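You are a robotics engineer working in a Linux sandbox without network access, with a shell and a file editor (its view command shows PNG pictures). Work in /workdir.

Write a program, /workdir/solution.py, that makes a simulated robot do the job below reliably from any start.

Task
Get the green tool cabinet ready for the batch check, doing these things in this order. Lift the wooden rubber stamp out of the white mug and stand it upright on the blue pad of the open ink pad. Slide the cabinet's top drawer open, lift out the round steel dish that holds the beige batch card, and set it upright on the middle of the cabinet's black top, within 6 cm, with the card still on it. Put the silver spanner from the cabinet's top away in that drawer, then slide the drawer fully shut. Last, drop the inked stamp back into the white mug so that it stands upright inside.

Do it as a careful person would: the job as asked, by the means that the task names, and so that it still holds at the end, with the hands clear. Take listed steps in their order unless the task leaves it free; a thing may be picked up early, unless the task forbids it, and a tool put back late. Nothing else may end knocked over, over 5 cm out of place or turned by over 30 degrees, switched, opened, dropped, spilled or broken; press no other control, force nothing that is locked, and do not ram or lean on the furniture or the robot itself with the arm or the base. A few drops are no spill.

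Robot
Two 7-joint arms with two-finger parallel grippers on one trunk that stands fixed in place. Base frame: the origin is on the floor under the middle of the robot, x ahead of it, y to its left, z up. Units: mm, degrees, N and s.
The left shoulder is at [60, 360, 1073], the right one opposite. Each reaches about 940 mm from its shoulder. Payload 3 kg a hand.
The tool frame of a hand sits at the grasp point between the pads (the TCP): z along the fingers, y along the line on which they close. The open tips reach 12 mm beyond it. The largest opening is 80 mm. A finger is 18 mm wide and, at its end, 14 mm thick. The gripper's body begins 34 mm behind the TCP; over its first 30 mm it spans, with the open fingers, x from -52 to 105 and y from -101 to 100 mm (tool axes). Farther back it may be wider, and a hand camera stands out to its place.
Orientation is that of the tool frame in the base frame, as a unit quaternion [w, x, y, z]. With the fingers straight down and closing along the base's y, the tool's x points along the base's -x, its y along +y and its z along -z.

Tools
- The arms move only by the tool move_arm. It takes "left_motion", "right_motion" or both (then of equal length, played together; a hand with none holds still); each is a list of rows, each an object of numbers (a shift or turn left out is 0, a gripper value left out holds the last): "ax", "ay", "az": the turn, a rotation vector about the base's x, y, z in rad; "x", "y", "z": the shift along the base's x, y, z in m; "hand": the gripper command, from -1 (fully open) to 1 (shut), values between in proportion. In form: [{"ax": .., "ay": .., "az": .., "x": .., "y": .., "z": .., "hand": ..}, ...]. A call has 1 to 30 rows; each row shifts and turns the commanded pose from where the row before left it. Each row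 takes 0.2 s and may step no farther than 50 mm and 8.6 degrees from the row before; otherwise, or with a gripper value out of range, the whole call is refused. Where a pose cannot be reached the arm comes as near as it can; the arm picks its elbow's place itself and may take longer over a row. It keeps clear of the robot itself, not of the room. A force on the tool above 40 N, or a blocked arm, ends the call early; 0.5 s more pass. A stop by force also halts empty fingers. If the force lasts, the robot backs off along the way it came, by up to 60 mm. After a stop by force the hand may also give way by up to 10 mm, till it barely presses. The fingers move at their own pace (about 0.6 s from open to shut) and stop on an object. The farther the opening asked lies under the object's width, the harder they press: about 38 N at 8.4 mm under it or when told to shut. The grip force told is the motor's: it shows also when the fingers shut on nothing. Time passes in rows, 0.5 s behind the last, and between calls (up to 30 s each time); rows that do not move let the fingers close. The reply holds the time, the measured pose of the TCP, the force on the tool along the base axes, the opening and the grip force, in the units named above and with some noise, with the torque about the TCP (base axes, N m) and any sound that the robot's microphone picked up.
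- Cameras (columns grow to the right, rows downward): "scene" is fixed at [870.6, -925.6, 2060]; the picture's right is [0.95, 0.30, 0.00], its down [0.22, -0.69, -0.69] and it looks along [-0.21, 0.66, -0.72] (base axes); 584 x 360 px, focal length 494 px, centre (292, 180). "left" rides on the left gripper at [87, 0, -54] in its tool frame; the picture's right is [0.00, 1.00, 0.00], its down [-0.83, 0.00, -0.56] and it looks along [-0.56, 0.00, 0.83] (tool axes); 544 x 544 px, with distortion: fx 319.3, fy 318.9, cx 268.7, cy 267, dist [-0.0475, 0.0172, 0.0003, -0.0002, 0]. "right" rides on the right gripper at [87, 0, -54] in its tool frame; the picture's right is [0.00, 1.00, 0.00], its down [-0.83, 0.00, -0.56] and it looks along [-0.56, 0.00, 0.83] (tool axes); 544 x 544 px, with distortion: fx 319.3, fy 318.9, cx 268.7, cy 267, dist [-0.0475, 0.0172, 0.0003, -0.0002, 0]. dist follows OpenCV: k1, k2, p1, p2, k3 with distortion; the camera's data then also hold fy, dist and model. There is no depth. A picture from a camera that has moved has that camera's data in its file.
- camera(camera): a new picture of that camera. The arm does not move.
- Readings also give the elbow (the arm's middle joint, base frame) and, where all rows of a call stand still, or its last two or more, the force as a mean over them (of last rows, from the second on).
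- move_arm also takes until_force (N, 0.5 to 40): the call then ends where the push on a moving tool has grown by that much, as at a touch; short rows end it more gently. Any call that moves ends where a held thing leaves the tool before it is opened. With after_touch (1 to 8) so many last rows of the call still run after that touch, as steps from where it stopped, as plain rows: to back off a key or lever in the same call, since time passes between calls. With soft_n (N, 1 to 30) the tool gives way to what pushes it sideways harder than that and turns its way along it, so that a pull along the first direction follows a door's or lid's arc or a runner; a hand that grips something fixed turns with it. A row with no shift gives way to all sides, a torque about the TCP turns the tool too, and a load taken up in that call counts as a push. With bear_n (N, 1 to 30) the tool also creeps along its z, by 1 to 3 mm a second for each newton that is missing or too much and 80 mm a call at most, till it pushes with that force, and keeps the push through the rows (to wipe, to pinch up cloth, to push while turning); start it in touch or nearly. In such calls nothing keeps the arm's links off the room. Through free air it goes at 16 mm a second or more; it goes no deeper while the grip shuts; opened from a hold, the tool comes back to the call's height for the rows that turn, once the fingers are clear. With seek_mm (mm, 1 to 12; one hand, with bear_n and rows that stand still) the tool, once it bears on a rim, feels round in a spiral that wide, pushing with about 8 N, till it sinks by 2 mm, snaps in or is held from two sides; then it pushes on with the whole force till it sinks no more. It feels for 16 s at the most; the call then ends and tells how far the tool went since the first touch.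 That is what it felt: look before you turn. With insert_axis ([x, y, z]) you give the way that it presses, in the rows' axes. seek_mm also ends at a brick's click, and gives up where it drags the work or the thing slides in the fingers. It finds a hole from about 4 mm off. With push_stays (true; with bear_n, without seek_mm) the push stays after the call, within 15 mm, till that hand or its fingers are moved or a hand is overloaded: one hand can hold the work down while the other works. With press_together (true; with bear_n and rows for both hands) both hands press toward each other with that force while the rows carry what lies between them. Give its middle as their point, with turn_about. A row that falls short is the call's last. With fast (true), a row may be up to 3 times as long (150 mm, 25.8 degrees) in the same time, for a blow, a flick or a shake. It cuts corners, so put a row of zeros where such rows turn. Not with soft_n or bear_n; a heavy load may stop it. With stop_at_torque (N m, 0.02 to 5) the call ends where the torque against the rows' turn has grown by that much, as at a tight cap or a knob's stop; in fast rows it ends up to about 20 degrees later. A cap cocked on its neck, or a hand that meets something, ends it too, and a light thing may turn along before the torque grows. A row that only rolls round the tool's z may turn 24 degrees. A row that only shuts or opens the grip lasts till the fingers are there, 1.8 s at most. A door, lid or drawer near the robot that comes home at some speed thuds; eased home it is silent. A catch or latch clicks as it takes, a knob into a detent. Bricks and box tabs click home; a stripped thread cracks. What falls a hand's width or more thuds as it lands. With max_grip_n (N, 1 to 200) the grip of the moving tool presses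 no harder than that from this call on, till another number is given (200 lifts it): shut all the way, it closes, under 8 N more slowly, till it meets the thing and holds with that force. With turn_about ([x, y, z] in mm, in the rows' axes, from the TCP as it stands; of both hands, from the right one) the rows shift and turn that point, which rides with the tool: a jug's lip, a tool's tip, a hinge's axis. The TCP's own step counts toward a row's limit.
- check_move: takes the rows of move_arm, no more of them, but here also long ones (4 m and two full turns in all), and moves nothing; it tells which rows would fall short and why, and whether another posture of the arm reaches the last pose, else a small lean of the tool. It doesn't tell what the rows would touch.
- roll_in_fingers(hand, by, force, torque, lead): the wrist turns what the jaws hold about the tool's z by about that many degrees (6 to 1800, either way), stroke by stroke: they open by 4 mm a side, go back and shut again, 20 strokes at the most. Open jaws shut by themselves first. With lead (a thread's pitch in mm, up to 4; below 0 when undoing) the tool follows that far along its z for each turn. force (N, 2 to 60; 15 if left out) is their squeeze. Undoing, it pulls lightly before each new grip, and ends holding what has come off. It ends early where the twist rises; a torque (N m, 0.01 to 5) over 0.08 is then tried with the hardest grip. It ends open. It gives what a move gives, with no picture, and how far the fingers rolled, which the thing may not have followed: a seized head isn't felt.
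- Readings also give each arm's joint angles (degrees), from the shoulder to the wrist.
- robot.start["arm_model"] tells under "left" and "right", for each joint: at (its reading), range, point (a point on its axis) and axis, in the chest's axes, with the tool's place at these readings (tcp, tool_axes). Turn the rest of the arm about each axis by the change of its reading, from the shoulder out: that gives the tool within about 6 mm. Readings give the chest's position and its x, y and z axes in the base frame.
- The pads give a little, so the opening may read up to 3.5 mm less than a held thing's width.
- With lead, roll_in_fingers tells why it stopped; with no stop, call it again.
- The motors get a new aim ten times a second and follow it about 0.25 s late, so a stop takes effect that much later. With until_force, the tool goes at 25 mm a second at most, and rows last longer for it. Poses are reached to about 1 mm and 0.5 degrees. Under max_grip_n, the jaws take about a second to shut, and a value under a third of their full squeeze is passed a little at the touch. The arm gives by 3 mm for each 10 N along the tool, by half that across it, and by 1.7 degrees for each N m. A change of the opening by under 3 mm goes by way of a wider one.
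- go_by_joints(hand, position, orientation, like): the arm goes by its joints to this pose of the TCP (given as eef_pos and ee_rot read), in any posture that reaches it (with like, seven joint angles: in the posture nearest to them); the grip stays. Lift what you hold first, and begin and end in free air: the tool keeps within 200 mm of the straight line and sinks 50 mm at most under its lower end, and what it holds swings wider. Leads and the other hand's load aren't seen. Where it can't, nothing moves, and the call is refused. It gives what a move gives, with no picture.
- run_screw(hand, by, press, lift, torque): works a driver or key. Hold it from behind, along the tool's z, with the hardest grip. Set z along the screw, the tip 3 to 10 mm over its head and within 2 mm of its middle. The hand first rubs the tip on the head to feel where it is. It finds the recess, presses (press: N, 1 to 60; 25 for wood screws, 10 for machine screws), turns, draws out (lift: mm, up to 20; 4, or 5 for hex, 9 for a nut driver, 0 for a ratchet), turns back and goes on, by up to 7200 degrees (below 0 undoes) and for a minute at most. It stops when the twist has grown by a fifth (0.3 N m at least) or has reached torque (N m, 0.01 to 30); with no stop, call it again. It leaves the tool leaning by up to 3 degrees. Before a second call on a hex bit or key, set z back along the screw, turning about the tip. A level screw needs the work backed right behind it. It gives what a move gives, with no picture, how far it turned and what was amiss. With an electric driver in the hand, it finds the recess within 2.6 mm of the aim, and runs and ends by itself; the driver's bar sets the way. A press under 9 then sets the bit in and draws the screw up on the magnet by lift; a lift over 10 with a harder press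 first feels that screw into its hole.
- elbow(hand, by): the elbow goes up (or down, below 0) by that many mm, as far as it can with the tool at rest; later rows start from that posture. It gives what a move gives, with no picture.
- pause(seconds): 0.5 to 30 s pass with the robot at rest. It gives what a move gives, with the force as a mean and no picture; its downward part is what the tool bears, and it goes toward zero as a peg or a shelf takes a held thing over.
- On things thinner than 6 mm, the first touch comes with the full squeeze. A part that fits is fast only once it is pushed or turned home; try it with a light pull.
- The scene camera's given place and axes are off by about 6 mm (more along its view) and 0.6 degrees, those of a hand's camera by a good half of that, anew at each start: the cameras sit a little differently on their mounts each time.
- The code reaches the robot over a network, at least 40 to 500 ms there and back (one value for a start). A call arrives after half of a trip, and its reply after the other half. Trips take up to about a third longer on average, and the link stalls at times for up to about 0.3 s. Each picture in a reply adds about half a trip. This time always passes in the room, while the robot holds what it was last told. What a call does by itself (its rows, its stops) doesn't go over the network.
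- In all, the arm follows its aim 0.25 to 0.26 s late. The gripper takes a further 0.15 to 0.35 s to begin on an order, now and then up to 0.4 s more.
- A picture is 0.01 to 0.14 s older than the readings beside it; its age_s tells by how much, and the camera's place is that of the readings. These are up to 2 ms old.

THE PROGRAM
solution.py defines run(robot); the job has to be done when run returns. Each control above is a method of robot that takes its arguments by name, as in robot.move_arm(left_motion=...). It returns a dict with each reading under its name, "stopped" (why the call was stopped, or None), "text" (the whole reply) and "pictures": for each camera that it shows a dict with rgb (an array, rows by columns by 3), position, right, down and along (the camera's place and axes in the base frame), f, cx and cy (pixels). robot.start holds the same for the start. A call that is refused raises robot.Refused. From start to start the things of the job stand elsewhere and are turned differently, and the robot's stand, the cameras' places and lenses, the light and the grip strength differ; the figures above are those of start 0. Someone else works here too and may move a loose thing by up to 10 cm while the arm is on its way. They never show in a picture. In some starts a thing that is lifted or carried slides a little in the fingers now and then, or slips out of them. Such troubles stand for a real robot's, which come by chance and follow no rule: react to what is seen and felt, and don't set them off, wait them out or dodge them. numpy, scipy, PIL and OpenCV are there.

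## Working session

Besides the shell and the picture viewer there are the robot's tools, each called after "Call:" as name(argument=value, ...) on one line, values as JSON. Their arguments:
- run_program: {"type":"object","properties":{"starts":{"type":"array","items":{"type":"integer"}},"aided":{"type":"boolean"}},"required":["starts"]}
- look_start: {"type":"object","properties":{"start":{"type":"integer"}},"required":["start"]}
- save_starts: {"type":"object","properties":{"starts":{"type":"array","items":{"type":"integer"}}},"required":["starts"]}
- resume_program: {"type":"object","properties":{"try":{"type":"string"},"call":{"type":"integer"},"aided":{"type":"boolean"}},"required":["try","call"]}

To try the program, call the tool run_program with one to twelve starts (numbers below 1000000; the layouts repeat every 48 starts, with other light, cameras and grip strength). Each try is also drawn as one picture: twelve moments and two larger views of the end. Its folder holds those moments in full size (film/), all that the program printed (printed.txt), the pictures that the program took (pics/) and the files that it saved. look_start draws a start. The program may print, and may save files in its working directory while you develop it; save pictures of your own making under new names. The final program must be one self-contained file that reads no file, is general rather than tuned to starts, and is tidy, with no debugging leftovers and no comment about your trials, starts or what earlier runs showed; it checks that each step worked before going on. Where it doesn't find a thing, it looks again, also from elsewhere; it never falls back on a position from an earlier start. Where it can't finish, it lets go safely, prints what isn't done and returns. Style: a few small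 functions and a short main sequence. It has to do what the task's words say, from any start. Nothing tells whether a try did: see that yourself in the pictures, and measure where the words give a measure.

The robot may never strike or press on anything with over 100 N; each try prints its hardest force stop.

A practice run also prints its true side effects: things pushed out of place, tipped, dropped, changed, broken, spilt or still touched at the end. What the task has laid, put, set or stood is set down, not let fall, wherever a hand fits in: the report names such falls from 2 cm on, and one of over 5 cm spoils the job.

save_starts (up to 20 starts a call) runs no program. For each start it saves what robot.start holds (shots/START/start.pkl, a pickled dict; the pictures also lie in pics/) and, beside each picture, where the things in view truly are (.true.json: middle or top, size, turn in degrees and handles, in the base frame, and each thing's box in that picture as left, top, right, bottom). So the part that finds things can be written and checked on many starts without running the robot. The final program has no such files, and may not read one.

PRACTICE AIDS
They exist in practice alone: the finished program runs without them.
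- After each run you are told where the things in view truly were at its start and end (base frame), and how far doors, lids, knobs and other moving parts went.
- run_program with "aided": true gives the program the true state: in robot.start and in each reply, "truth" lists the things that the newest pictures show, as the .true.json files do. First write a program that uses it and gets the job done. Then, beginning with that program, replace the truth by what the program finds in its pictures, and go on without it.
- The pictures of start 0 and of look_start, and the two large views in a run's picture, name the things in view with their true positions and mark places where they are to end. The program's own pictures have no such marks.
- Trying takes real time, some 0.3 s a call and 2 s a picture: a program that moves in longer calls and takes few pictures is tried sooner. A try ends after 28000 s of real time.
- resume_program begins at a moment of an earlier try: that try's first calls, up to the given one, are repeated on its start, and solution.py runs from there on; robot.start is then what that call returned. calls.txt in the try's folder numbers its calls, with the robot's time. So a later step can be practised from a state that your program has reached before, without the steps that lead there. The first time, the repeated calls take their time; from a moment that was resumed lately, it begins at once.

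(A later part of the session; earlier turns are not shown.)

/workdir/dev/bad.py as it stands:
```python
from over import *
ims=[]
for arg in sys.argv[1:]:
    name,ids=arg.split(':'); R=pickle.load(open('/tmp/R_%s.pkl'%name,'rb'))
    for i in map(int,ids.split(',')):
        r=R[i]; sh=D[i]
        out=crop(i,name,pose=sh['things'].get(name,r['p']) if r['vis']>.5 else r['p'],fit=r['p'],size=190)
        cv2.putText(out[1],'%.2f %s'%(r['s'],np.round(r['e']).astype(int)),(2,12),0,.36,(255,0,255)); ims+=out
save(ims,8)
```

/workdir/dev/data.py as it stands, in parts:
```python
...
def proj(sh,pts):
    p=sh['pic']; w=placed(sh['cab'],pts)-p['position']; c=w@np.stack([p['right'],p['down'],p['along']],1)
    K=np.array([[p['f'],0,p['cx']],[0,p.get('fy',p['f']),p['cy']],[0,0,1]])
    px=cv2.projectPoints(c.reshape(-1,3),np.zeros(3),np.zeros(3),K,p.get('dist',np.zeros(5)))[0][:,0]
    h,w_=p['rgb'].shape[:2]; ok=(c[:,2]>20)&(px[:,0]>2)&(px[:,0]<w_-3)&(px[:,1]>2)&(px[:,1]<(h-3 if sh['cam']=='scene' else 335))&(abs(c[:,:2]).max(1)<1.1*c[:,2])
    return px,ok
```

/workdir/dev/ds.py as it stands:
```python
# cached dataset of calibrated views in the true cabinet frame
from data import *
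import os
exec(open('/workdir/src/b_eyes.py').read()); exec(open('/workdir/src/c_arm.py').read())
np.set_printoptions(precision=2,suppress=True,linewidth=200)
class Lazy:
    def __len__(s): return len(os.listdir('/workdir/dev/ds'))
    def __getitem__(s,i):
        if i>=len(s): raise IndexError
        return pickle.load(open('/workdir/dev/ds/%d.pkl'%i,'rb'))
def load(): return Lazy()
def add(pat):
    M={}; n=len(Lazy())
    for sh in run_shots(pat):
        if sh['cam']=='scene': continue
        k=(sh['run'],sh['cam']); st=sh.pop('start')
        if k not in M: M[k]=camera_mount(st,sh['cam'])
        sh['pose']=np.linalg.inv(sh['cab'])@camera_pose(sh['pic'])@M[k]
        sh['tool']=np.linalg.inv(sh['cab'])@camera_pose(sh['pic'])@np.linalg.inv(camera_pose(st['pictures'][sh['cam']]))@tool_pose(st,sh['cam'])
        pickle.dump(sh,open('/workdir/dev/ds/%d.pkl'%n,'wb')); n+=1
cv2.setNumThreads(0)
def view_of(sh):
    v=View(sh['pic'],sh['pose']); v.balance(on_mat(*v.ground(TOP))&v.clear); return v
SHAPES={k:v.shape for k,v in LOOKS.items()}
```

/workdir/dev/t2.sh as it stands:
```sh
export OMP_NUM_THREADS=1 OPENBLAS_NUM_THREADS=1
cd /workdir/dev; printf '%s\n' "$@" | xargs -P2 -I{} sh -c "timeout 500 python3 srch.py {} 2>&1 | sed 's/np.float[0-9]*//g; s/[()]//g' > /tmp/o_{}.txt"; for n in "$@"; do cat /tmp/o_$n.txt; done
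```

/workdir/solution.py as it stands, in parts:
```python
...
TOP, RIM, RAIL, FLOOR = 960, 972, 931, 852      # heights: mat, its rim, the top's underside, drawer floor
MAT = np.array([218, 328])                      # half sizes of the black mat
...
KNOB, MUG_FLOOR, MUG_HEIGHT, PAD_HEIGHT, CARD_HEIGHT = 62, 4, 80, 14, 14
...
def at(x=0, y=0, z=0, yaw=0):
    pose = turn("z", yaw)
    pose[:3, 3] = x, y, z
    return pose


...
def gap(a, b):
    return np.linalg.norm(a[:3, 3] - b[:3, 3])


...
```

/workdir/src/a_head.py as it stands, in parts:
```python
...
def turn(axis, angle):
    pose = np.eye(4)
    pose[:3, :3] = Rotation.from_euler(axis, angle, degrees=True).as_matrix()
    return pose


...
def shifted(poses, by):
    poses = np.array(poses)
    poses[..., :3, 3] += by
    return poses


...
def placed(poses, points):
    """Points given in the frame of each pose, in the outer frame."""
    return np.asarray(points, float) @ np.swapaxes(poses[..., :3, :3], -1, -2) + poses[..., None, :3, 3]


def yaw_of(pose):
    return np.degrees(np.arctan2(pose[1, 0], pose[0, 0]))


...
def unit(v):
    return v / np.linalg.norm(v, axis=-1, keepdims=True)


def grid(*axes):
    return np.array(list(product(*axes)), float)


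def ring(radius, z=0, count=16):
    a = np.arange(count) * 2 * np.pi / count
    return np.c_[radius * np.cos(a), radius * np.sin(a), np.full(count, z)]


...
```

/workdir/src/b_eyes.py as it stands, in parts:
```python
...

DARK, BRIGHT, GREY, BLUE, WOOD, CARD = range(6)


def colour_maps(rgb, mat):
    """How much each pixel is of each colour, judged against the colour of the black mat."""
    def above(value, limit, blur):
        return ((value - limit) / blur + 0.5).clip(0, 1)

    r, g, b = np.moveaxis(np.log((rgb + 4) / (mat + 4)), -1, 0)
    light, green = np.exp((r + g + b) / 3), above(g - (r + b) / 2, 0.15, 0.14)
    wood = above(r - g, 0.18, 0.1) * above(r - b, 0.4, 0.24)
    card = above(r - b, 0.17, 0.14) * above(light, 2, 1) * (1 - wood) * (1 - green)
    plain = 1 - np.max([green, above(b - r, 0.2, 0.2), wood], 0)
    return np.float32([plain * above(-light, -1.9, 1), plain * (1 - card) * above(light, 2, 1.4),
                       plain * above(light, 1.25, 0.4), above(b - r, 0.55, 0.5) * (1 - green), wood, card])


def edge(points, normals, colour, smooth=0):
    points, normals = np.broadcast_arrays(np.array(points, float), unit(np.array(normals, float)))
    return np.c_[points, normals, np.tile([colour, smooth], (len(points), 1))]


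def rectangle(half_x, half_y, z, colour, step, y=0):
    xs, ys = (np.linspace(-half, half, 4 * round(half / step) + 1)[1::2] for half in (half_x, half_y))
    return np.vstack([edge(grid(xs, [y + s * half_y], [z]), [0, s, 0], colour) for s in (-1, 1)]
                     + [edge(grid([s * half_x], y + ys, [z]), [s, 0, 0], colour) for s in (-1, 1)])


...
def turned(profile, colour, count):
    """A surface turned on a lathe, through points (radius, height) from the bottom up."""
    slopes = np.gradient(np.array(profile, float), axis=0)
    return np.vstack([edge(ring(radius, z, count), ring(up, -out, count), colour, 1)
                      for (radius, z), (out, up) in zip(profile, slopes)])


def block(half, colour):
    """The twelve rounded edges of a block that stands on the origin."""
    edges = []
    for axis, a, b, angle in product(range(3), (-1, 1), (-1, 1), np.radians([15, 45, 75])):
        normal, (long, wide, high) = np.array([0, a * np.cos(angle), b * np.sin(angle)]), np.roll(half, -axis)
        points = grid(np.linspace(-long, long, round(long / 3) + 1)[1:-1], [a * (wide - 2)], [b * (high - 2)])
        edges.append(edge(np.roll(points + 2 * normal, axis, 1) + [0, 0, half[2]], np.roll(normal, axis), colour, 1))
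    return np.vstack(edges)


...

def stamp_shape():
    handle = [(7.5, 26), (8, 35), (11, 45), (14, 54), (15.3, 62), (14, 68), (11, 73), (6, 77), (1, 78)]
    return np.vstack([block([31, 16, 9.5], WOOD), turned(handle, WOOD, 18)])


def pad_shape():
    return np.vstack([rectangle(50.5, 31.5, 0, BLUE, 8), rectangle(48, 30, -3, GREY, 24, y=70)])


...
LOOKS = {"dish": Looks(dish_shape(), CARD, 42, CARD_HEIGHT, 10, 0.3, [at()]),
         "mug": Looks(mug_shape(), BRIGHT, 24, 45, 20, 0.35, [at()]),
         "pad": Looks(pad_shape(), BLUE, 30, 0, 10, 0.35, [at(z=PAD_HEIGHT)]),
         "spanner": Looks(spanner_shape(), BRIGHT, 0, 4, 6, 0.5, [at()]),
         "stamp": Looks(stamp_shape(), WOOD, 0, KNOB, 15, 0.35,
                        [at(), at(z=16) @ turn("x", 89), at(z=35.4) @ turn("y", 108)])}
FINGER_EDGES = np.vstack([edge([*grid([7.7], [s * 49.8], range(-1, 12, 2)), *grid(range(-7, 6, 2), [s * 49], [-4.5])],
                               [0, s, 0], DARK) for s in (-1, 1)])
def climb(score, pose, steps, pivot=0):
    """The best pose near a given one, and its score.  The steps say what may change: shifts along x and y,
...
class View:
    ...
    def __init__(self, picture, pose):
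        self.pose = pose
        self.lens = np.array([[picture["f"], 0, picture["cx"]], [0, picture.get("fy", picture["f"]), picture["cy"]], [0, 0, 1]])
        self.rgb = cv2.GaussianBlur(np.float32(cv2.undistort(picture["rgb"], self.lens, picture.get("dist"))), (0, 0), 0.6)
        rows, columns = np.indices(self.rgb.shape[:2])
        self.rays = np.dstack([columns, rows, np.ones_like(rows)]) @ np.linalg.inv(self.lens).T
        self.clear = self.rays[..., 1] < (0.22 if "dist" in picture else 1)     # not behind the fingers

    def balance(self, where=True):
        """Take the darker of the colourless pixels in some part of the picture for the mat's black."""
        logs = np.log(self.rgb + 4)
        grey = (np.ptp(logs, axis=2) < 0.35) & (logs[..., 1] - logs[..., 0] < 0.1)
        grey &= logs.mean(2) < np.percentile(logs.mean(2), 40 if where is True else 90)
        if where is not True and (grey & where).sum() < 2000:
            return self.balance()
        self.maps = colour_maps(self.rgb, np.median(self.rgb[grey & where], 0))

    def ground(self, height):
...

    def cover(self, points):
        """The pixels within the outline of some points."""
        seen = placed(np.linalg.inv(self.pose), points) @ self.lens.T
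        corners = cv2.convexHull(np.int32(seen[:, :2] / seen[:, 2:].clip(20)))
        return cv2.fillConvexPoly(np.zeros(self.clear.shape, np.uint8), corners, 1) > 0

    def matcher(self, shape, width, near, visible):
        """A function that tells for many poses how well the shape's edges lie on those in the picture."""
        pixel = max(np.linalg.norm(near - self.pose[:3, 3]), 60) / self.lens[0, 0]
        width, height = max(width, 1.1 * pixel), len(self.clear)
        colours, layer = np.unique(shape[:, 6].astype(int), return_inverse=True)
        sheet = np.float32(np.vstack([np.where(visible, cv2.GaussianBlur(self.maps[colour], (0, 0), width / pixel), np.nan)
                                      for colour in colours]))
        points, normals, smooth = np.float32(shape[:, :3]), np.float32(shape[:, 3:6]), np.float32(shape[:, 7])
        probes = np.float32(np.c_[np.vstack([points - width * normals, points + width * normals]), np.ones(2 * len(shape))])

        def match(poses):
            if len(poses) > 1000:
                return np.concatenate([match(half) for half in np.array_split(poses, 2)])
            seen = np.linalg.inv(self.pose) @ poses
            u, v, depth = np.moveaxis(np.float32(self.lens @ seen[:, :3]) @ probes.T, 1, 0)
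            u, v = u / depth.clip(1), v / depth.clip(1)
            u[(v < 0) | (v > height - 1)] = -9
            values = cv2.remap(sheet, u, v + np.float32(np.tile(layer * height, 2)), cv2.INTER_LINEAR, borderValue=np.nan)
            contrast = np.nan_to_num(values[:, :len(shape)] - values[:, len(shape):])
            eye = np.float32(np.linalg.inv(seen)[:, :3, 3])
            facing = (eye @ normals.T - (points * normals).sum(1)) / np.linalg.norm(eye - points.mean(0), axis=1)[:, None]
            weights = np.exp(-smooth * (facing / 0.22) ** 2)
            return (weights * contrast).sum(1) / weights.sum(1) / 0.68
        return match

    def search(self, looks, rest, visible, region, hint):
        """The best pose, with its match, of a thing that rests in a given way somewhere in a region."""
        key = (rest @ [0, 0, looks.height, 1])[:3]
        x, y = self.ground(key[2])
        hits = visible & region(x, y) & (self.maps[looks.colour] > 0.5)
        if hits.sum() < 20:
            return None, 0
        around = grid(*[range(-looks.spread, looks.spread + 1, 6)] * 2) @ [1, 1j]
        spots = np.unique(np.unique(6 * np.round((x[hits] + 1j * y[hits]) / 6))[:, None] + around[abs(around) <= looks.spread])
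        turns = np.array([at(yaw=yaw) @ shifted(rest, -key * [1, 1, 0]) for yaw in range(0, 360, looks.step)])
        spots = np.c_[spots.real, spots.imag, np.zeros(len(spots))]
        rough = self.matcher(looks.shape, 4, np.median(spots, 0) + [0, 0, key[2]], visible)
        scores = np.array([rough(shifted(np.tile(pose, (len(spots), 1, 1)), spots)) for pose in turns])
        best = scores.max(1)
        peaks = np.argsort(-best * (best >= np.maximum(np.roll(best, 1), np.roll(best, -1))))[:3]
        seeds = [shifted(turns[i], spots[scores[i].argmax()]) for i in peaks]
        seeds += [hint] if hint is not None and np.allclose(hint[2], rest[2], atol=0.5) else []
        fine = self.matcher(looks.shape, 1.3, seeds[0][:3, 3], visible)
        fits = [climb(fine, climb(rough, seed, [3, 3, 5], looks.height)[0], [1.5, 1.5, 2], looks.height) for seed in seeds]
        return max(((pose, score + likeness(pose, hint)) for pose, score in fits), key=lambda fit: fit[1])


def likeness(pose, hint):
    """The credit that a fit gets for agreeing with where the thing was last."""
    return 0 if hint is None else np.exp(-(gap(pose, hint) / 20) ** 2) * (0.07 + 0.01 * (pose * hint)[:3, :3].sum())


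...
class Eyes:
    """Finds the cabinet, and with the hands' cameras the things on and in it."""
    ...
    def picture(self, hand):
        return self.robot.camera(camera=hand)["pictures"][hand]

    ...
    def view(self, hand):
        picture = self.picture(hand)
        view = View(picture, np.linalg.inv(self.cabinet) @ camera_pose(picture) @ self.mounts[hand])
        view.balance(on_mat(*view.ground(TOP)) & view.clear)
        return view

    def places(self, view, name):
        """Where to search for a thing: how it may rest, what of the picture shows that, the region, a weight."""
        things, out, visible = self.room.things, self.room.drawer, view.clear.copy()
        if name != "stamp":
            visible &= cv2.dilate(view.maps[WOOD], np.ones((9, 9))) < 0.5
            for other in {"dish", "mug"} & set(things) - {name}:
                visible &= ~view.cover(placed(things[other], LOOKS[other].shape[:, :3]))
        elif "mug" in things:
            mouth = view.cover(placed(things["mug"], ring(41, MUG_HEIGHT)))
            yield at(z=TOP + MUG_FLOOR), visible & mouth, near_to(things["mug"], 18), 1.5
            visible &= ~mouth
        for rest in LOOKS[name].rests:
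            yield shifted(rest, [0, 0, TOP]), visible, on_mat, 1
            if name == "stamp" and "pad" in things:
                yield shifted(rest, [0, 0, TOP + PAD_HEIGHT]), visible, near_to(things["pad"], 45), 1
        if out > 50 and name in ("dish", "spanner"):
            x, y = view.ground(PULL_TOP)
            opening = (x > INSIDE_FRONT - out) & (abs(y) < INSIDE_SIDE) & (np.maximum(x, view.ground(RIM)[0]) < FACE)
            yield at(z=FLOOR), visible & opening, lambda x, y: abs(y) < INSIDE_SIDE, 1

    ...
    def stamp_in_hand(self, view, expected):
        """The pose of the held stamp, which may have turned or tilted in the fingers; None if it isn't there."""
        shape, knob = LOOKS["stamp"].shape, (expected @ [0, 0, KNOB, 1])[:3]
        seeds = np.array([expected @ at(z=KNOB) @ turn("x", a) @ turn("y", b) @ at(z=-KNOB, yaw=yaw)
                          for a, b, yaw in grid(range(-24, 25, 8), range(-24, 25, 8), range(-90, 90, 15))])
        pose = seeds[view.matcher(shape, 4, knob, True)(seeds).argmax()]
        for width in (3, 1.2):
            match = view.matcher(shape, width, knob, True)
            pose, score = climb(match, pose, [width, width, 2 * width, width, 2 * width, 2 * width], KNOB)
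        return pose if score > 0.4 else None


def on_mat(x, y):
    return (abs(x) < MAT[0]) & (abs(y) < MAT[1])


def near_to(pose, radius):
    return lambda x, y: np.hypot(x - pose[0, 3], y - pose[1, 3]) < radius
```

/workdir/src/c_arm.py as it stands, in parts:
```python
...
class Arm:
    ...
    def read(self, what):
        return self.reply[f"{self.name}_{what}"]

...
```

View /tmp/v.png

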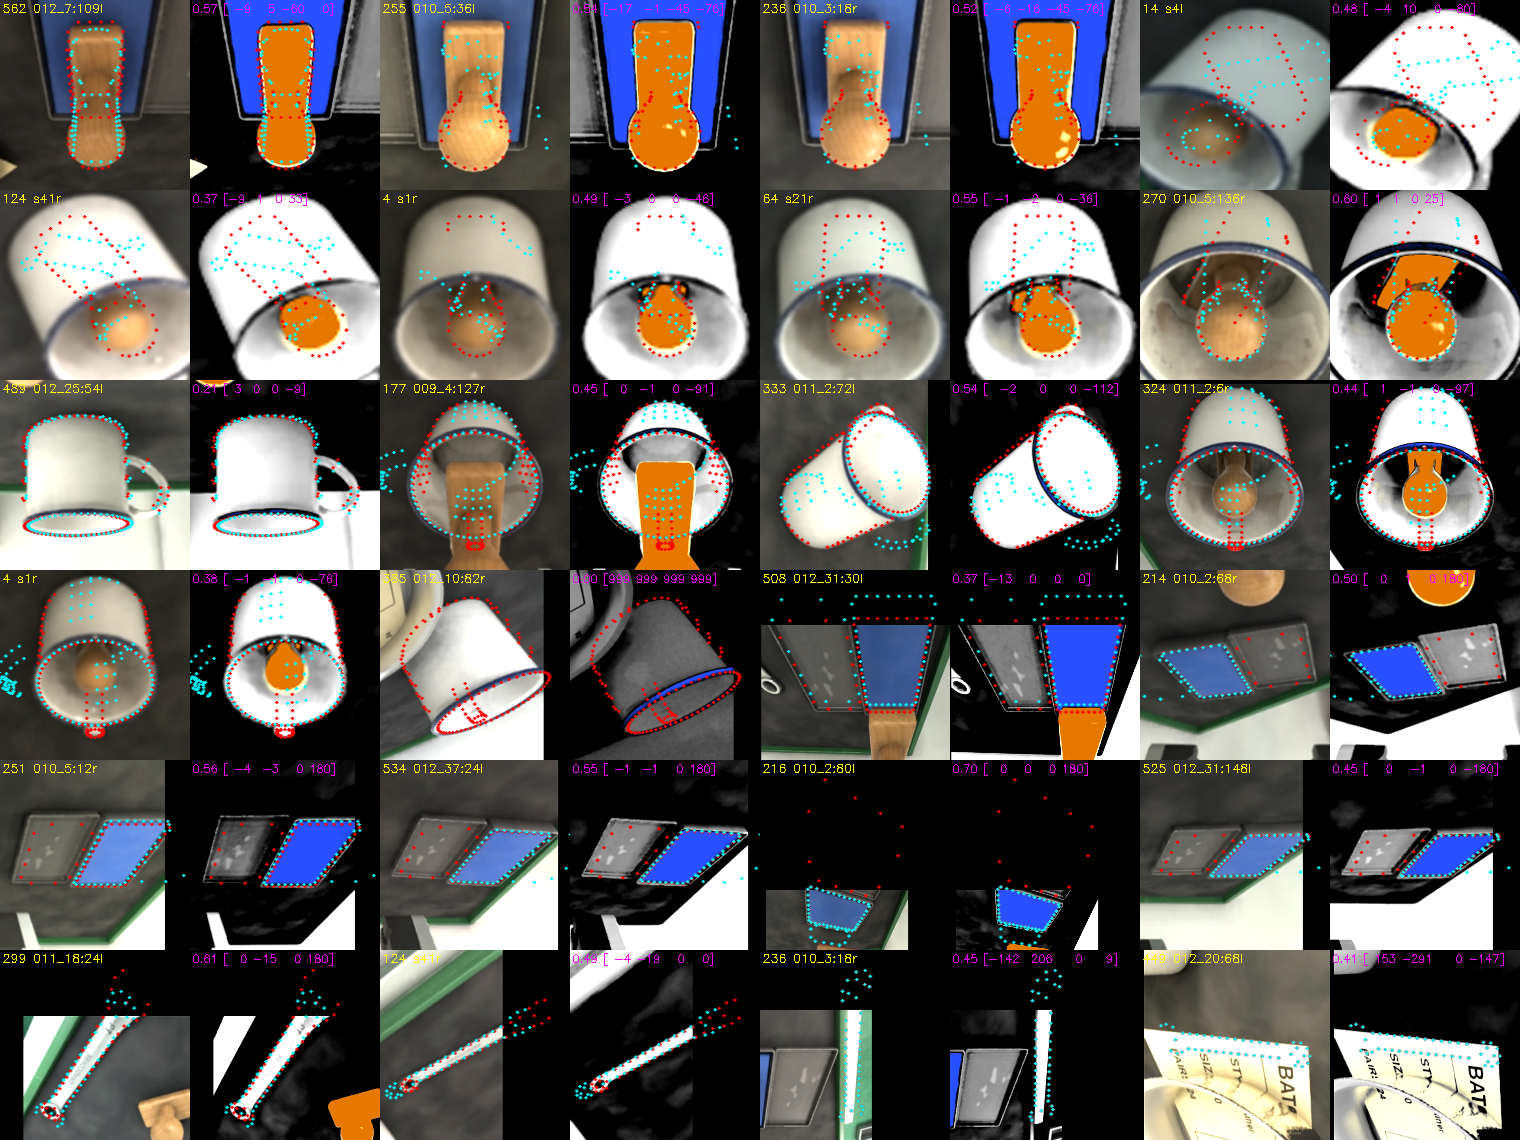

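```bash
cd /workdir && python3 - <<'E'
s=open('src/b_eyes.py').read()
def rep(a,b):
    global s
    assert a in s,a
    s=s.replace(a,b)
rep("plain * above(light, 1.25, 0.4), above(b - r","plain * above(-abs(light - 1.8), -0.6, 0.4), above(b - r")
rep('''        grey &= logs.mean(2) < np.percentile(logs.mean(2), 40 if where is True else 90)
        if where is not True and (grey & where).sum() < 2000:
            return self.balance()
        self.maps = colour_maps(self.rgb, np.median(self.rgb[grey & where], 0))
''','''        grey &= where if (grey & where).sum() > 3000 else True
        grey &= logs.mean(2) < np.percentile(logs.mean(2)[grey], 10) + 0.5
        self.maps = colour_maps(self.rgb, np.median(self.rgb[grey], 0))
''')
rep('''        corners = cv2.convexHull(np.int32(seen[:, :2] / seen[:, 2:].clip(20)))
        return cv2.fillConvexPoly(np.zeros(self.clear.shape, np.uint8), corners, 1) > 0
''','''        corners = cv2.convexHull(np.int32(8 * seen[:, :2] / seen[:, 2:].clip(20)))
        return cv2.fillConvexPoly(np.zeros(self.clear.shape, np.uint8), corners, 1, shift=3) > 0

    def stamp_overlap(self, pose, visible):
        """The share of the stamp's silhouette and of the wood around it that they have in common."""
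        points = placed(pose, LOOKS["stamp"].shape[:, :3])
        z = LOOKS["stamp"].shape[:, 2]
        model = (self.cover(points[z < 20]) | self.cover(points[z > 34]) | self.cover(placed(pose, NECK))) & visible
        around = self.cover((pose @ [0, 0, 40, 1])[:3] + grid(*[(-45, 45)] * 3)) & visible
        wood = self.maps[WOOD]
        return wood[model].sum() / (model.sum() + wood[around & ~model].sum() + 30)
''')
rep('''        return max(((pose, score + likeness(pose, hint)) for pose, score in fits), key=lambda fit: fit[1])
''','''        if looks.colour == WOOD:
            fits = [(pose, self.stamp_overlap(pose, visible)) for pose, _ in fits]
        return max(((pose, score + likeness(pose, hint)) for pose, score in fits), key=lambda fit: fit[1])
''')
rep("FINGER_EDGES = ","NECK = np.vstack([ring(7.7, 19), ring(8, 35)])\nFINGER_EDGES = ")
rep("near_to(things[\"mug\"], 18), 1.5","near_to(things[\"mug\"], 18), 1.15")
rep('''np.exp(-(gap(pose, hint) / 20) ** 2) * (0.07 + 0.01 * (pose * hint)[:3, :3].sum())''','''0.04 * (gap(pose, hint) < 15) + 0.02 * (gap(pose, hint) < 110) * (pose * hint)[:3, :3].sum()''')
rep("def edge(points, normals, colour, smooth=0):","def edge(points, normals, colour, smooth=0, apart=0):")
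rep("np.tile([colour, smooth], ","np.tile([colour, smooth, apart], ")
rep("rectangle(48, 30, -3, GREY, 24, y=70)])","*[edge(grid(range(-36, 37, 18), [0], [-4]), [0, -1, 0], GREY, apart=y) for y in (58, 82)]])")
rep("def rectangle(half_x, half_y, z, colour, step, y=0):","def rectangle(half_x, half_y, z, colour, step):")
rep("[y + s * half_y]","[s * half_y]"); rep("y + ys, ","ys, ")
rep('''        probes = np.float32(np.c_[np.vstack([points - width * normals, points + width * normals]), np.ones(2 * len(shape))])''','''        probes = np.float32(np.c_[np.vstack([points + s * (width + shape[:, 8:]) * normals for s in (-1, 1)]), np.ones(2 * len(shape))])''')
rep("BRIGHT, 0, 4, 6, 0.5,","BRIGHT, 0, 4, 6, 0.55,"); rep("KNOB, 15, 0.35,","KNOB, 15, 0.5,")
open('src/b_eyes.py','w').write(s)
E
cd dev && sh t2.sh mug stamp pad spanner; cat > held.py <<'E'
from ds import *
import time
D=load(); e=Eyes.__new__(Eyes); R=[]; rng=np.random.default_rng(0)
for i in range(len(D)):
    sh=D[i]
    if sh['held']!='stamp' or sh['cam']=='scene' or 'stamp' not in sh['things']: continue
    T=sh['things']['stamp']; v=view_of(sh)
    ex=shifted(T@at(z=KNOB)@turn('x',rng.normal()*5)@turn('y',rng.normal()*5)@at(z=-KNOB,yaw=rng.uniform(-90,90)),rng.normal(size=3)*2); t=time.time()
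    p=e.stamp_in_hand(v,ex); t=time.time()-t
    if p is None: print('none',i); continue
    d=np.linalg.inv(T)@p; f=np.linalg.inv(sh['tool'])
    R.append([i,*(p-T)[:3,3],*((p-T)@[0,0,62,1])[:3],(yaw_of(d)+90)%180-90,np.degrees(np.arccos(d[2,2].clip(-1,1))),v.stamp_overlap(p,True),v.stamp_overlap(T,True),t])
R=np.array(R); print(len(R),R.mean(0),R.std(0),abs(R).max(0),R.min(0),sep='\n'); print(R[np.argsort(-np.hypot(R[:,1],R[:,2]))[:6]])
E
python3 held.py
```

```text
== mug time [0.18 0.47 0.66]
far 18 score [0.22 0.22 0.43 0.54] mean [ 1.2  -0.96 -0.   -3.11] std [2.24 2.14 0.   3.93] max [4.39 5.87 0.   8.42]
near 62 score [0.26 0.36 0.51 0.7 ] mean [-0.09 -0.12 -0.   -9.71] std [ 0.88  1.03  0.   54.03] max [  3.57   3.4    0.   171.81]
 false: 146:0.28/0.1 73:0.28/0.0 110:0.27/0.5 65:0.27/0.4 2:0.27/0.1 403:0.27/0.4 83:0.26/0.6 134:0.26/0.4 56:0.25/0.2 23:0.25/0.3 113:0.25/0.6 80:0.25/0.0
 missed: 228:0.17/1.0 342:0.07/1.0 430:0.20/0.9
 weak: 489:0.22/1.0 493:0.22/1.0 485:0.23/1.0 491:0.23/1.0 495:0.23/1.0 487:0.23/1.0  yaw: 4:0.38/0.8 13:0.42/0.9 14:0.50/0.9 26:0.44/0.7 38:0.37/0.6 64:0.38/0.8 70:0.37/0.8 86:0.42/0.6 94:0.42/0.9 95:0.38/0.6 104:0.41/0.8 152:0.45/0.7 177:0.46/1.0 199:0.45/1.0 231:0.42/1.0 272:0.39/0.8 294:0.40/0.8 324:0.45/1.0 326:0.44/1.0 345:0.42/1.0
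== stamp time [0.08 0.4  0.5 ]
far 23 score [0.7  0.72 0.82 0.95] mean [-1.    0.49  0.    2.1 ] std [ 3.12  2.06  0.   22.35] max [ 7.1   3.93  0.   72.22]
near 92 score [0.76 0.85 0.91 1.02] mean [ 0.13 -0.1   0.19 -0.3 ] std [ 1.11  1.16  0.48 11.94] max [ 2.96  3.01  1.91 85.82]
 false: 441:1.02/1.0 14:0.93/1.0 124:0.91/0.9 305:0.90/0.5 427:0.90/1.0 500:0.90/1.0 437:0.90/1.0 304:0.90/0.5 370:0.90/1.0 396:0.89/1.0 301:0.89/1.0 558:0.89/0.1
 missed: 14:0.93/1.0 124:0.91/0.9 217:0.85/1.0 236:0.87/1.0 255:0.87/1.0 265:0.88/1.0 289:0.87/1.0 301:0.89/1.0 331:0.83/1.0 341:0.84/0.9 353:0.77/1.0 370:0.90/1.0 379:0.89/1.0 396:0.89/1.0 405:0.88/1.0 416:0.88/1.0 418:0.88/1.0 427:0.90/1.0 437:0.90/1.0 441:1.02/1.0
 weak: 13:0.70/1.0 34:0.72/1.0 55:0.74/1.0 25:0.75/1.0 112:0.76/1.0 458:0.76/1.0  yaw: 7:0.56/0.7 16:0.83/1.0 38:0.91/0.8 46:0.86/0.9 55:0.74/1.0 70:0.95/1.0 77:0.88/1.0 86:0.92/0.9 94:0.88/1.0 95:0.81/0.9 100:0.82/1.0 106:0.60/0.7 139:0.77/1.0 151:0.81/0.7 152:0.86/0.9 154:0.60/0.7 270:0.90/1.0 272:0.87/0.8 294:0.98/0.8 348:0.94/0.8
== pad time [0.01 0.08 0.08]
far 37 score [0.22 0.44 0.77 0.97] mean [-0.81 -0.01 -0.    0.07] std [2.01 1.24 0.   0.5 ] max [4.16 2.87 0.   1.77]
near 43 score [0.61 0.63 0.79 0.98] mean [-0.88  0.21 -0.    4.25] std [ 1.34  1.06  0.   27.04] max [  4.03   2.8    0.   179.49]
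 false: 508:0.68/0.8 383:0.35/0.6 47:0.28/0.1 98:0.27/0.3 13:0.25/0.2 85:0.24/0.5 14:0.23/0.1 290:0.21/0.0 195:0.21/0.4 181:0.20/0.3 349:0.19/0.4 100:0.18/0.3
 missed: 196:0.00/1.0
 weak: 213:0.22/1.0 327:0.38/1.0 507:0.46/1.0 525:0.50/1.0 526:0.53/1.0 459:0.56/1.0  yaw: 115:0.38/0.6 118:0.41/0.7 188:0.37/0.6 189:0.37/0.6 300:0.71/1.0
== spanner time [0.05 0.1  0.27]
far 83 score [0.64 0.67 0.78 1.03] mean [ 0.42 -0.34 -0.   -0.16] std [1.67 1.73 0.   0.37] max [4.25 4.71 0.   1.04]
near 50 score [0.6  0.65 0.81 0.92] mean [ 0.23 -1.16 -0.   -0.34] std [1.53 1.19 0.   0.37] max [4.18 3.26 0.   1.03]
 false: 299:0.62/0.9 131:0.55/1.0 124:0.49/0.8 298:0.45/0.5 236:0.45/0.0 449:0.41/0.0 356:0.41/0.0 285:0.36/0.7 235:0.33/0.0 188:0.28/0.0 554:0.28/0.5 17:0.26/0.5
 missed: 131:0.55/1.0 290:0.00/1.0 291:0.00/1.0 416:0.06/1.0 418:0.08/1.0 419:0.07/1.0 420:0.05/1.0 525:0.11/1.0 526:0.13/1.0 562:0.09/1.0 563:0.06/1.0
 weak: 239:0.60/1.0 366:0.62/1.0 40:0.64/1.0 394:0.65/1.0 240:0.66/1.0 145:0.66/1.0  yaw: 
55
[353.    -2.14  -0.65  -2.29   1.82   0.15  -3.6   -0.02   9.37   0.81   0.81   0.07]
[124.02  11.8    6.22   5.34   3.29   3.59   4.38   6.27   8.47   0.09   0.04   0.01]
[566.    37.1   25.74  24.86   7.78  18.02  18.8   29.19  38.68   0.93   0.87   0.1 ]
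[158.   -37.1  -25.74 -13.48  -6.84  -9.6  -15.91 -22.24   0.86   0.48   0.68   0.06]
[[273.   -37.1    7.99   9.     0.68  -0.64  -4.6  -18.82  38.68   0.56   0.79   0.07]
 [184.    14.67 -25.74  24.86   3.38  -1.52  18.8   29.19  25.53   0.48   0.76   0.07]
 [231.   -24.7   -1.73   3.36  -4.02   0.43  -0.24   5.9   19.6    0.69   0.85   0.1 ]
 [528.   -22.86  -0.61   1.72  -2.4    0.84  -1.77   4.43  19.32   0.71   0.85   0.07]
 [352.    12.01  18.47   0.78   1.56   0.1   -2.93  -1.08  19.93   0.66   0.78   0.07]
 [345.   -21.34  -2.23   2.12  -1.42  -0.19  -1.2    4.88  18.85   0.72   0.85   0.07]]
```

```bash
cd /workdir && python3 - <<'E'
s=open('src/b_eyes.py').read()
def rep(a,b):
    global s
    assert a in s,a
    s=s.replace(a,b)
a=s.index('    def cover(self'); b=s.index('    def matcher(')
s=s[:a]+'''    def cover(self, pose, *parts):
        """The pixels that some convex parts of a thing take up."""
        canvas = np.zeros(self.clear.shape, np.uint8)
        for points in parts:
            seen = placed(np.linalg.inv(self.pose) @ pose, points) @ self.lens.T
            cv2.fillConvexPoly(canvas, cv2.convexHull(np.int32(8 * seen[:, :2] / seen[:, 2:].clip(20))), 1, shift=3)
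        return canvas.view(bool)

    def stamp_matcher(self, near, visible):
        """A function that tells for poses of the stamp how well its silhouette fills the wood in the picture."""
        wood = self.maps[WOOD] * visible
        total, gain = wood[self.cover(near, grid((-50, 50), (-50, 50), (-10, 90)))].sum() + 30, 2 * wood - visible
        return lambda poses: np.array([gain[self.cover(pose, *STAMP_PARTS)].sum() / total for pose in poses])

'''+s[b:]
rep('''            fits = [(pose, self.stamp_overlap(pose, visible)) for pose, _ in fits]
''','''            fits = [(pose, self.stamp_matcher(pose, visible)([pose])[0]) for pose, _ in fits]
''')
rep("NECK = np.vstack([ring(7.7, 19), ring(8, 35)])\n","")
a=s.index('def stamp_shape'); b=s.index('def pad_shape')
s=s[:a]+'''STAMP_HANDLE = [(7.5, 19), (7.5, 26), (8, 35), (11, 45), (14, 54), (15.3, 62), (14, 68), (11, 73), (6, 77), (1, 78)]
STAMP_PARTS = [np.vstack([grid((-31, 31), (-14, 14), (2, 17)), grid((-29, 29), (-16, 16), (2, 17)), grid((-29, 29), (-14, 14), (0, 19))]),
               *[np.vstack([ring(*point) for point in part]) for part in (STAMP_HANDLE[:3], STAMP_HANDLE[2:])]]


def stamp_shape():
    return np.vstack([block([31, 16, 9.5], WOOD), turned(STAMP_HANDLE[1:], WOOD, 18)])


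'''+s[b:]
rep("view.cover(placed(things[other], LOOKS[other].shape[:, :3]))","view.cover(things[other], LOOKS[other].shape[:, :3])")
rep('view.cover(placed(things["mug"], ring(41, MUG_HEIGHT)))','view.cover(things["mug"], ring(41, MUG_HEIGHT))')
rep('''            yield shifted(rest, [0, 0, TOP]), visible, on_mat, 1
            if name == "stamp" and "pad" in things:
                yield shifted(rest, [0, 0, TOP + PAD_HEIGHT]), visible, near_to(things["pad"], 45), 1
''','''            if name == "stamp" and "pad" in things:
                yield shifted(rest, [0, 0, TOP + PAD_HEIGHT]), visible, over(things["pad"], 58, 40), 1
                yield shifted(rest, [0, 0, TOP]), visible, lambda x, y: on_mat(x, y) & ~over(things["pad"], 68, 50)(x, y), 1
            else:
                yield shifted(rest, [0, 0, TOP]), visible, on_mat, 1
''')
rep('near_to(things["mug"], 18), 1.15','over(things["mug"], 15, 15), 1.15')
a=s.index('def on_mat'); 
s=s[:a]+'''def over(pose, half_x, half_y):
    """A test for whether points lie over a rectangle."""
    (a, b, _, x0), (c, d, _, y0) = pose[:2]
    return lambda x, y: (abs(a * (x - x0) + c * (y - y0)) < half_x) & (abs(b * (x - x0) + d * (y - y0)) < half_y)


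on_mat = over(at(), *MAT)
'''
rep('''        if looks.colour == WOOD:
''','''        fits = [(pose, score * region(*(pose @ [0, 0, looks.height, 1])[:2])) for pose, score in fits]
        if looks.colour == WOOD:
''')
rep("self.stamp_matcher(pose, visible)([pose])[0]) for pose, _ in fits]","self.stamp_matcher(pose, visible)([pose])[0] * (score > 0)) for pose, score in fits]")
a=s.index('        shape, knob = LOOKS["stamp"].shape'); b=s.index('        return pose if score')
s=s[:a]+'''        match, knob = view.stamp_matcher(expected, np.ones_like(view.clear)), expected @ [0, 0, KNOB, 1]

        def score_of(poses):
            return match(poses) - (((poses @ [0, 0, KNOB, 1] - knob) / KP) ** 2).sum(1)

        seeds = [climb(score_of, expected @ at(yaw=yaw), [2, 2, 15, 2, 8, 8], KNOB) for yaw in (0, -45, 45, 90)]
        pose, score = climb(score_of, max(seeds, key=lambda seed: seed[1])[0], [1, 1, 4, 1, 2, 2], KNOB)
'''+s[b:]+'KP=50\n'
open('src/b_eyes.py','w').write(s)
E
cd dev && sed -i 's/v.stamp_overlap(p,True),v.stamp_overlap(T,True)/*v.stamp_matcher(T,v.clear|True)([p,T])/; s/^D=load();/import ds; ds.KP=float(sys.argv[1]); D=load();/' held.py && (python3 held.py 200 > /tmp/h1 & python3 held.py 40; wait; cat /tmp/h1); sh t2.sh stamp
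```

```text
55
[353.     3.87  -0.79  -3.21   1.11  -0.16  -3.27   0.26   4.62   0.85   0.76   0.16]
[124.02   3.64   3.48   1.3    1.94   1.43   1.51   2.27   2.02   0.06   0.06   0.01]
[566.    12.67  10.6    5.83   5.65   4.59   5.97  11.82  11.16   0.93   0.85   0.21]
[158.    -5.45 -10.6   -5.83  -3.26  -4.59  -5.97 -11.82   0.35   0.65   0.54   0.13]
[[293.    12.67  -5.23  -3.41   1.34  -1.31  -4.58   4.89  11.16   0.8    0.66   0.16]
 [228.     2.28 -10.6   -2.22   0.27  -2.35  -2.81   3.45   7.87   0.82   0.73   0.18]
 [342.    -0.18 -10.05  -1.85   0.39  -4.59  -2.09  -0.76   5.08   0.79   0.68   0.15]
 [216.     8.53  -3.44  -3.29   4.49  -2.38  -3.43   1.89   3.86   0.83   0.73   0.16]
 [508.     9.11  -0.95  -4.65   1.48   0.42  -5.13   1.37   7.18   0.87   0.75   0.16]
 [525.     8.51   0.4   -4.75   2.48  -0.05  -5.04   0.63   5.59   0.87   0.76   0.15]]
55
[353.     3.5   -0.55  -4.54   3.21  -0.71  -4.52   0.04   3.3    0.86   0.76   0.16]
[124.02   3.36   3.09   1.71   3.37   3.61   1.74   1.75   2.45   0.06   0.06   0.02]
[566.    10.86   7.73   8.45  13.49  13.99   8.45   6.27  10.58   0.93   0.85   0.22]
[158.    -5.84  -6.91  -8.45  -3.18 -13.99  -8.45  -5.39   0.09   0.66   0.54   0.13]
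[[293.    10.86  -3.95  -3.76   3.98  -3.5   -4.14   6.27   6.38   0.8    0.66   0.18]
 [235.     3.27   7.73  -7.6    3.23   6.6   -7.61   0.2    1.04   0.79   0.7    0.18]
 [508.     8.23  -1.37  -5.47   4.28   1.04  -5.64   0.76   4.28   0.88   0.75   0.16]
 [174.     7.57   2.2   -4.64   0.97  -1.16  -5.08   1.67   6.86   0.87   0.75   0.16]
 [548.     6.38   3.51  -3.51   1.57   1.16  -3.75   0.92   4.95   0.88   0.78   0.16]
 [563.     7.21  -0.32  -7.04   6.96  -0.15  -7.04  -0.97   0.28   0.88   0.76   0.15]]
== stamp time [0.08 0.31 0.41]
far 23 score [0.5  0.54 0.72 0.94] mean [ -1.18   0.46   0.   -10.32] std [ 3.    2.08  0.   37.95] max [ 7.1   3.93  0.   74.78]
near 114 score [0.62 0.79 0.87 1.01] mean [ 0.03 -0.14  0.15  0.13] std [ 1.07  1.09  0.44 11.05] max [ 2.87  3.01  1.91 86.43]
 false: 441:1.01/1.0 14:0.91/1.0 304:0.90/0.5 305:0.90/0.5 124:0.88/0.9 408:0.87/0.5 409:0.87/0.5 556:0.86/0.2 558:0.86/0.1 555:0.85/0.2 524:0.82/1.0 29:0.82/0.7
 missed: 14:0.91/1.0 124:0.88/0.9 441:1.01/1.0 459:0.59/1.0 524:0.82/1.0 562:0.79/1.0
 weak: 13:0.50/1.0 34:0.54/1.0 55:0.57/1.0 112:0.59/1.0 25:0.60/1.0 353:0.62/1.0  yaw: 4:0.66/1.0 16:0.77/1.0 26:0.83/1.0 38:0.88/0.8 46:0.79/0.9 49:0.67/1.0 55:0.57/1.0 64:0.78/1.0 70:0.94/1.0 77:0.83/1.0 86:0.90/0.9 94:0.83/1.0 95:0.74/0.9 97:0.67/1.0 100:0.72/1.0 104:0.80/1.0 139:0.65/1.0 151:0.75/0.7 152:0.83/0.9 270:0.86/1.0
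```

```bash
cd /workdir/dev && cat > dims.py <<'E'
from ds import *
import ds
D=load(); S=[]
for i in range(len(D)):
    sh=D[i]
    if sh['cam']=='scene' or 'stamp' not in sh['things']: continue
    T=sh['things']['stamp']
    if np.linalg.norm(T[:3,3]-sh['pose'][:3,3])>300 or 'mug' in sh['things'] and gap(T,sh['things']['mug'])<30: continue
    if proj(sh,placed(T,[[0,0,0],[0,0,30]]))[1].mean()<1 or i%2: continue
    v=view_of(sh); m=v.stamp_matcher(T,v.clear|True); v.rgb=v.rays=None; v.maps=None
    S.append((v,m,T,sh['held']=='stamp'))
print(len(S),sum(s[3] for s in S))
def parts(q):
    hx,hy,z0,z1,c,r0,r1,r2,r3,r4,r5,zt=q
    H=[(r0,z1),(r0,26),(r1,35),(r2,45),(r3,54),(r4,62),(r5,68),(r5*.78,zt-5),(r5*.43,zt-1),(1,zt)]
    return [np.vstack([grid((-hx,hx),(-hy+c,hy-c),(z0+c,z1-c)),grid((-hx+c,hx-c),(-hy,hy),(z0+c,z1-c)),grid((-hx+c,hx-c),(-hy+c,hy-c),(z0,z1))]),*[np.vstack([ring(*p) for p in part]) for part in (H[:3],H[2:])]]
q=np.array([31,16,0,19,2,7.5,8,11,14,15.3,14,78.])
P=[s[2] for s in S]
def f(q): ds.STAMP_PARTS=parts(q); return np.mean([s[1]([p])[0] for s,p in zip(S,P)])
for it in range(3):
    ds.STAMP_PARTS=parts(q)
    for k,s in enumerate(S):   # lateral shift and yaw only: depth stays true
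        c=s[0].pose; T=s[2]; ray=unit(T@[0,0,30,1]-c[:,3])[:3]; a=unit(np.cross(ray,c[:3,0])); b=np.cross(ray,a)
        g=lambda u:shifted(T@at(yaw=u[2]),u[0]*a+u[1]*b)
        P[k]=g(minimize(lambda u:-s[1]([g(u)])[0],[0,0,0],method='Nelder-Mead',options=dict(initial_simplex=np.vstack([[0,0,0],np.eye(3)]),xatol=.1,fatol=1e-3)).x)
    for step in (1,.4):
      for j in range(len(q)):
        best=max((f(q+d*step*np.eye(len(q))[j]),d) for d in (-1,0,1)); q[j]+=best[1]*step
    print(q,best[0])
E
timeout 550 python3 dims.py; python3 bad.py stamp:441,14,524,562,459,304,556,270
```

```text
63 25
[30.  14.6  1.4 17.6  3.   6.9  6.6  9.6 13.4 15.7 13.4 76.6] 0.8935404
[30.  14.6  1.4 17.6  3.   7.3  6.2  9.6 13.8 15.7 13.8 75.2] 0.92056584
[30.  14.6  1.4 17.6  3.   7.3  6.2 10.  14.2 15.7 14.2 74.2] 0.92287326
```

View /tmp/v.png

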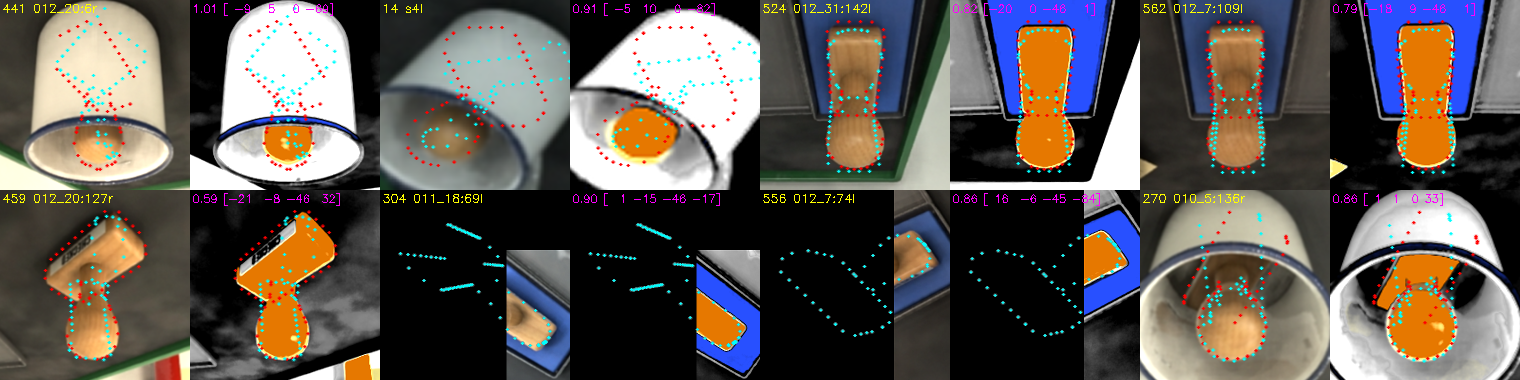

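```bash
cd /workdir && python3 - <<'E'
s=open('src/b_eyes.py').read()
def rep(a,b):
    global s
    assert a in s,a
    s=s.replace(a,b)
a=s.index('STAMP_HANDLE = '); b=s.index('               *[np.vstack([ring(*point)')
s=s[:a]+'''STAMP_HANDLE = [(7.3, 17), (7, 26), (6.4, 35), (10, 45), (14.2, 54), (15.7, 61), (14.2, 67), (10.5, 71.5), (6, 74), (1, 75)]
STAMP_PARTS = [np.vstack([grid(*[(-half, half) for half in BASE - 3 + extra]) for extra in 3 * np.eye(3)]) + [0, 0, 9.5],
'''+s[b:]
rep("STAMP_HANDLE = [","BASE = np.array([30, 14.6, 8.1])                # half sizes of the stamp's block\nSTAMP_HANDLE = [")
rep("block([31, 16, 9.5], WOOD)","block(BASE, 9.5, WOOD)")
rep('def block(half, colour):\n    """The twelve rounded edges of a block that stands on the origin."""','def block(half, z, colour):\n    """The twelve rounded edges of a block."""')
rep("+ [0, 0, half[2]], np.roll","+ [0, 0, z], np.roll")
rep('''        fits = [(pose, score * region(*(pose @ [0, 0, looks.height, 1])[:2])) for pose, score in fits]
        if looks.colour == WOOD:
            fits = [(pose, self.stamp_matcher(pose, visible)([pose])[0] * (score > 0)) for pose, score in fits]
        return max(((pose, score + likeness(pose, hint)) for pose, score in fits), key=lambda fit: fit[1])
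''','''        if looks.colour == WOOD:
            fits = [(pose, self.stamp_matcher(pose, visible)([pose])[0]) for pose, _ in fits]
        return max(((pose, (score + likeness(pose, hint)) * self.share(placed(pose, looks.shape[:, :3])) ** 2
                     * region(*(pose @ [0, 0, looks.height, 1])[:2])) for pose, score in fits), key=lambda fit: fit[1])
''')
rep('''    def cover(self''','''    def share(self, points):
        """The share of the points that lie in the clear part of the picture."""
        x, y, depth = placed(np.linalg.inv(self.pose), points).T
        return np.mean((abs(x) < 0.84 * depth) & (y > -0.84 * depth) & (y < FINGER_TIPS * depth))

    def cover(self''')
rep('''(0.22 if "dist" in picture else 1)     # not behind the fingers''','''(FINGER_TIPS if "dist" in picture else 1)''')
rep("DARK, BRIGHT, GREY, BLUE, WOOD, CARD = range(6)\n","DARK, BRIGHT, GREY, BLUE, WOOD, CARD = range(6)\nFINGER_TIPS = 0.22                              # the slope of the ray under which the fingers hide a hand's view\n")
open('src/b_eyes.py','w').write(s)
E
cd dev && (python3 held.py 100 > /tmp/h1 & python3 held.py 30; wait; cat /tmp/h1); sh t2.sh stamp spanner
```

```text
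55
[353.    -0.55  -0.06  -0.74   0.18   0.11  -0.8    0.44   1.98   0.91   0.87   0.15]
[124.02   1.34   1.1    1.08   1.36   1.07   1.06   1.91   1.46   0.06   0.07   0.02]
[566.     4.91   2.34   2.93   3.4    3.26   2.97  10.9    5.83   0.96   0.94   0.2 ]
[158.    -3.69  -2.34  -2.93  -3.29  -2.33  -2.97  -2.11   0.15   0.69   0.65   0.11]
[[293.     4.91   1.25  -1.5   -0.67   0.45  -1.75   4.48   5.22   0.85   0.78   0.14]
 [184.    -3.69  -0.53  -0.32  -1.22   1.23  -0.39  10.9    2.8    0.83   0.76   0.11]
 [196.    -2.75  -1.6    0.05   2.04  -0.11  -0.15   2.86   4.64   0.85   0.83   0.14]
 [551.    -2.91   1.08  -1.38   1.67  -0.71  -1.58   0.42   4.55   0.94   0.91   0.16]
 [349.    -2.13   2.24  -0.26   1.77  -1.15  -0.26  -2.11   4.78   0.91   0.87   0.17]
 [460.    -1.93   2.12  -0.68   2.41  -1.84  -0.96   4.77   5.44   0.74   0.69   0.15]]
55
[353.    -0.49   0.01  -0.79   0.11   0.13  -0.8    0.22   1.93   0.91   0.87   0.15]
[124.02   1.26   1.12   1.32   1.45   1.09   1.46   1.18   1.35   0.06   0.07   0.02]
[566.     5.01   3.47   4.58   3.11   3.41   6.23   4.58   5.61   0.96   0.94   0.21]
[158.    -3.02  -2.36  -3.49  -2.77  -2.63  -3.4   -1.74   0.16   0.69   0.65   0.13]
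[[293.     5.01   1.1   -1.36  -1.04   0.81  -1.66   3.89   5.61   0.85   0.78   0.15]
 [483.    -3.02   3.47   4.58  -2.77   3.41   6.23  -1.33   1.54   0.94   0.91   0.14]
 [196.    -2.35  -1.64  -0.13   2.32   0.27  -0.33   2.48   4.67   0.85   0.83   0.15]
 [442.    -2.6    1.08  -0.65  -0.51   0.18  -0.69  -0.58   2.1    0.9    0.85   0.17]
 [508.    -2.07  -1.86  -2.2    2.81   0.62  -2.45   1.03   5.07   0.94   0.85   0.14]
 [460.    -1.76   2.06  -0.72   2.3   -1.43  -0.95   4.35   4.95   0.74   0.69   0.17]]
== stamp time [0.08 0.32 0.44]
far 26 score [0.51 0.57 0.75 0.92] mean [-0.35  0.01 -0.   -6.84] std [ 2.4   1.6   0.   38.89] max [ 5.72  3.26  0.   85.86]
near 118 score [0.71 0.86 0.94 1.07] mean [ 0.28 -0.19  0.14 -0.75] std [0.98 1.11 0.43 8.01] max [ 3.77  3.28  1.91 67.81]
 false: 14:0.91/1.0 274:0.80/0.8 292:0.74/0.8 350:0.71/0.8 443:0.69/0.8 197:0.56/0.7 29:0.50/0.7 95:0.49/0.9 116:0.45/0.7 383:0.27/0.2 113:0.16/0.7 409:0.15/0.5
 missed: 14:0.91/1.0 95:0.49/0.9
 weak: 13:0.51/1.0 34:0.57/1.0 55:0.58/1.0 25:0.62/1.0 139:0.67/1.0 112:0.67/1.0  yaw: 13:0.51/1.0 16:0.80/1.0 26:0.82/1.0 46:0.87/0.9 49:0.71/1.0 55:0.58/1.0 70:0.92/1.0 77:0.84/1.0 83:0.68/1.0 86:0.72/0.9 94:0.85/1.0 98:0.77/1.0 100:0.74/1.0 124:0.87/1.0 130:0.70/1.0 139:0.67/1.0 152:0.83/1.0 272:0.56/0.8 294:0.66/0.8 441:1.00/1.0
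== spanner time [0.05 0.09 0.27]
far 83 score [0.51 0.67 0.78 1.03] mean [ 0.41 -0.36 -0.    4.14] std [ 1.67  1.75  0.   27.42] max [  4.25   4.88   0.   178.95]
near 50 score [0.49 0.58 0.81 0.92] mean [ 0.23 -1.16 -0.   -0.34] std [1.53 1.19 0.   0.37] max [4.18 3.26 0.   1.03]
 false: 131:0.55/1.0 299:0.49/0.9 449:0.41/0.0 356:0.41/0.0 124:0.32/0.8 285:0.25/0.7 555:0.25/0.0 402:0.25/0.5 304:0.25/0.0 334:0.24/0.0 401:0.24/0.5 220:0.24/0.0
 missed: 131:0.55/1.0 290:0.00/1.0 291:0.00/1.0 416:0.03/1.0 418:0.03/1.0 419:0.06/1.0 420:0.04/1.0 525:0.11/1.0 526:0.13/1.0 562:0.09/1.0 563:0.06/1.0
 weak: 239:0.49/1.0 40:0.51/1.0 34:0.52/1.0 520:0.53/0.9 240:0.54/1.0 366:0.62/1.0  yaw: 
```

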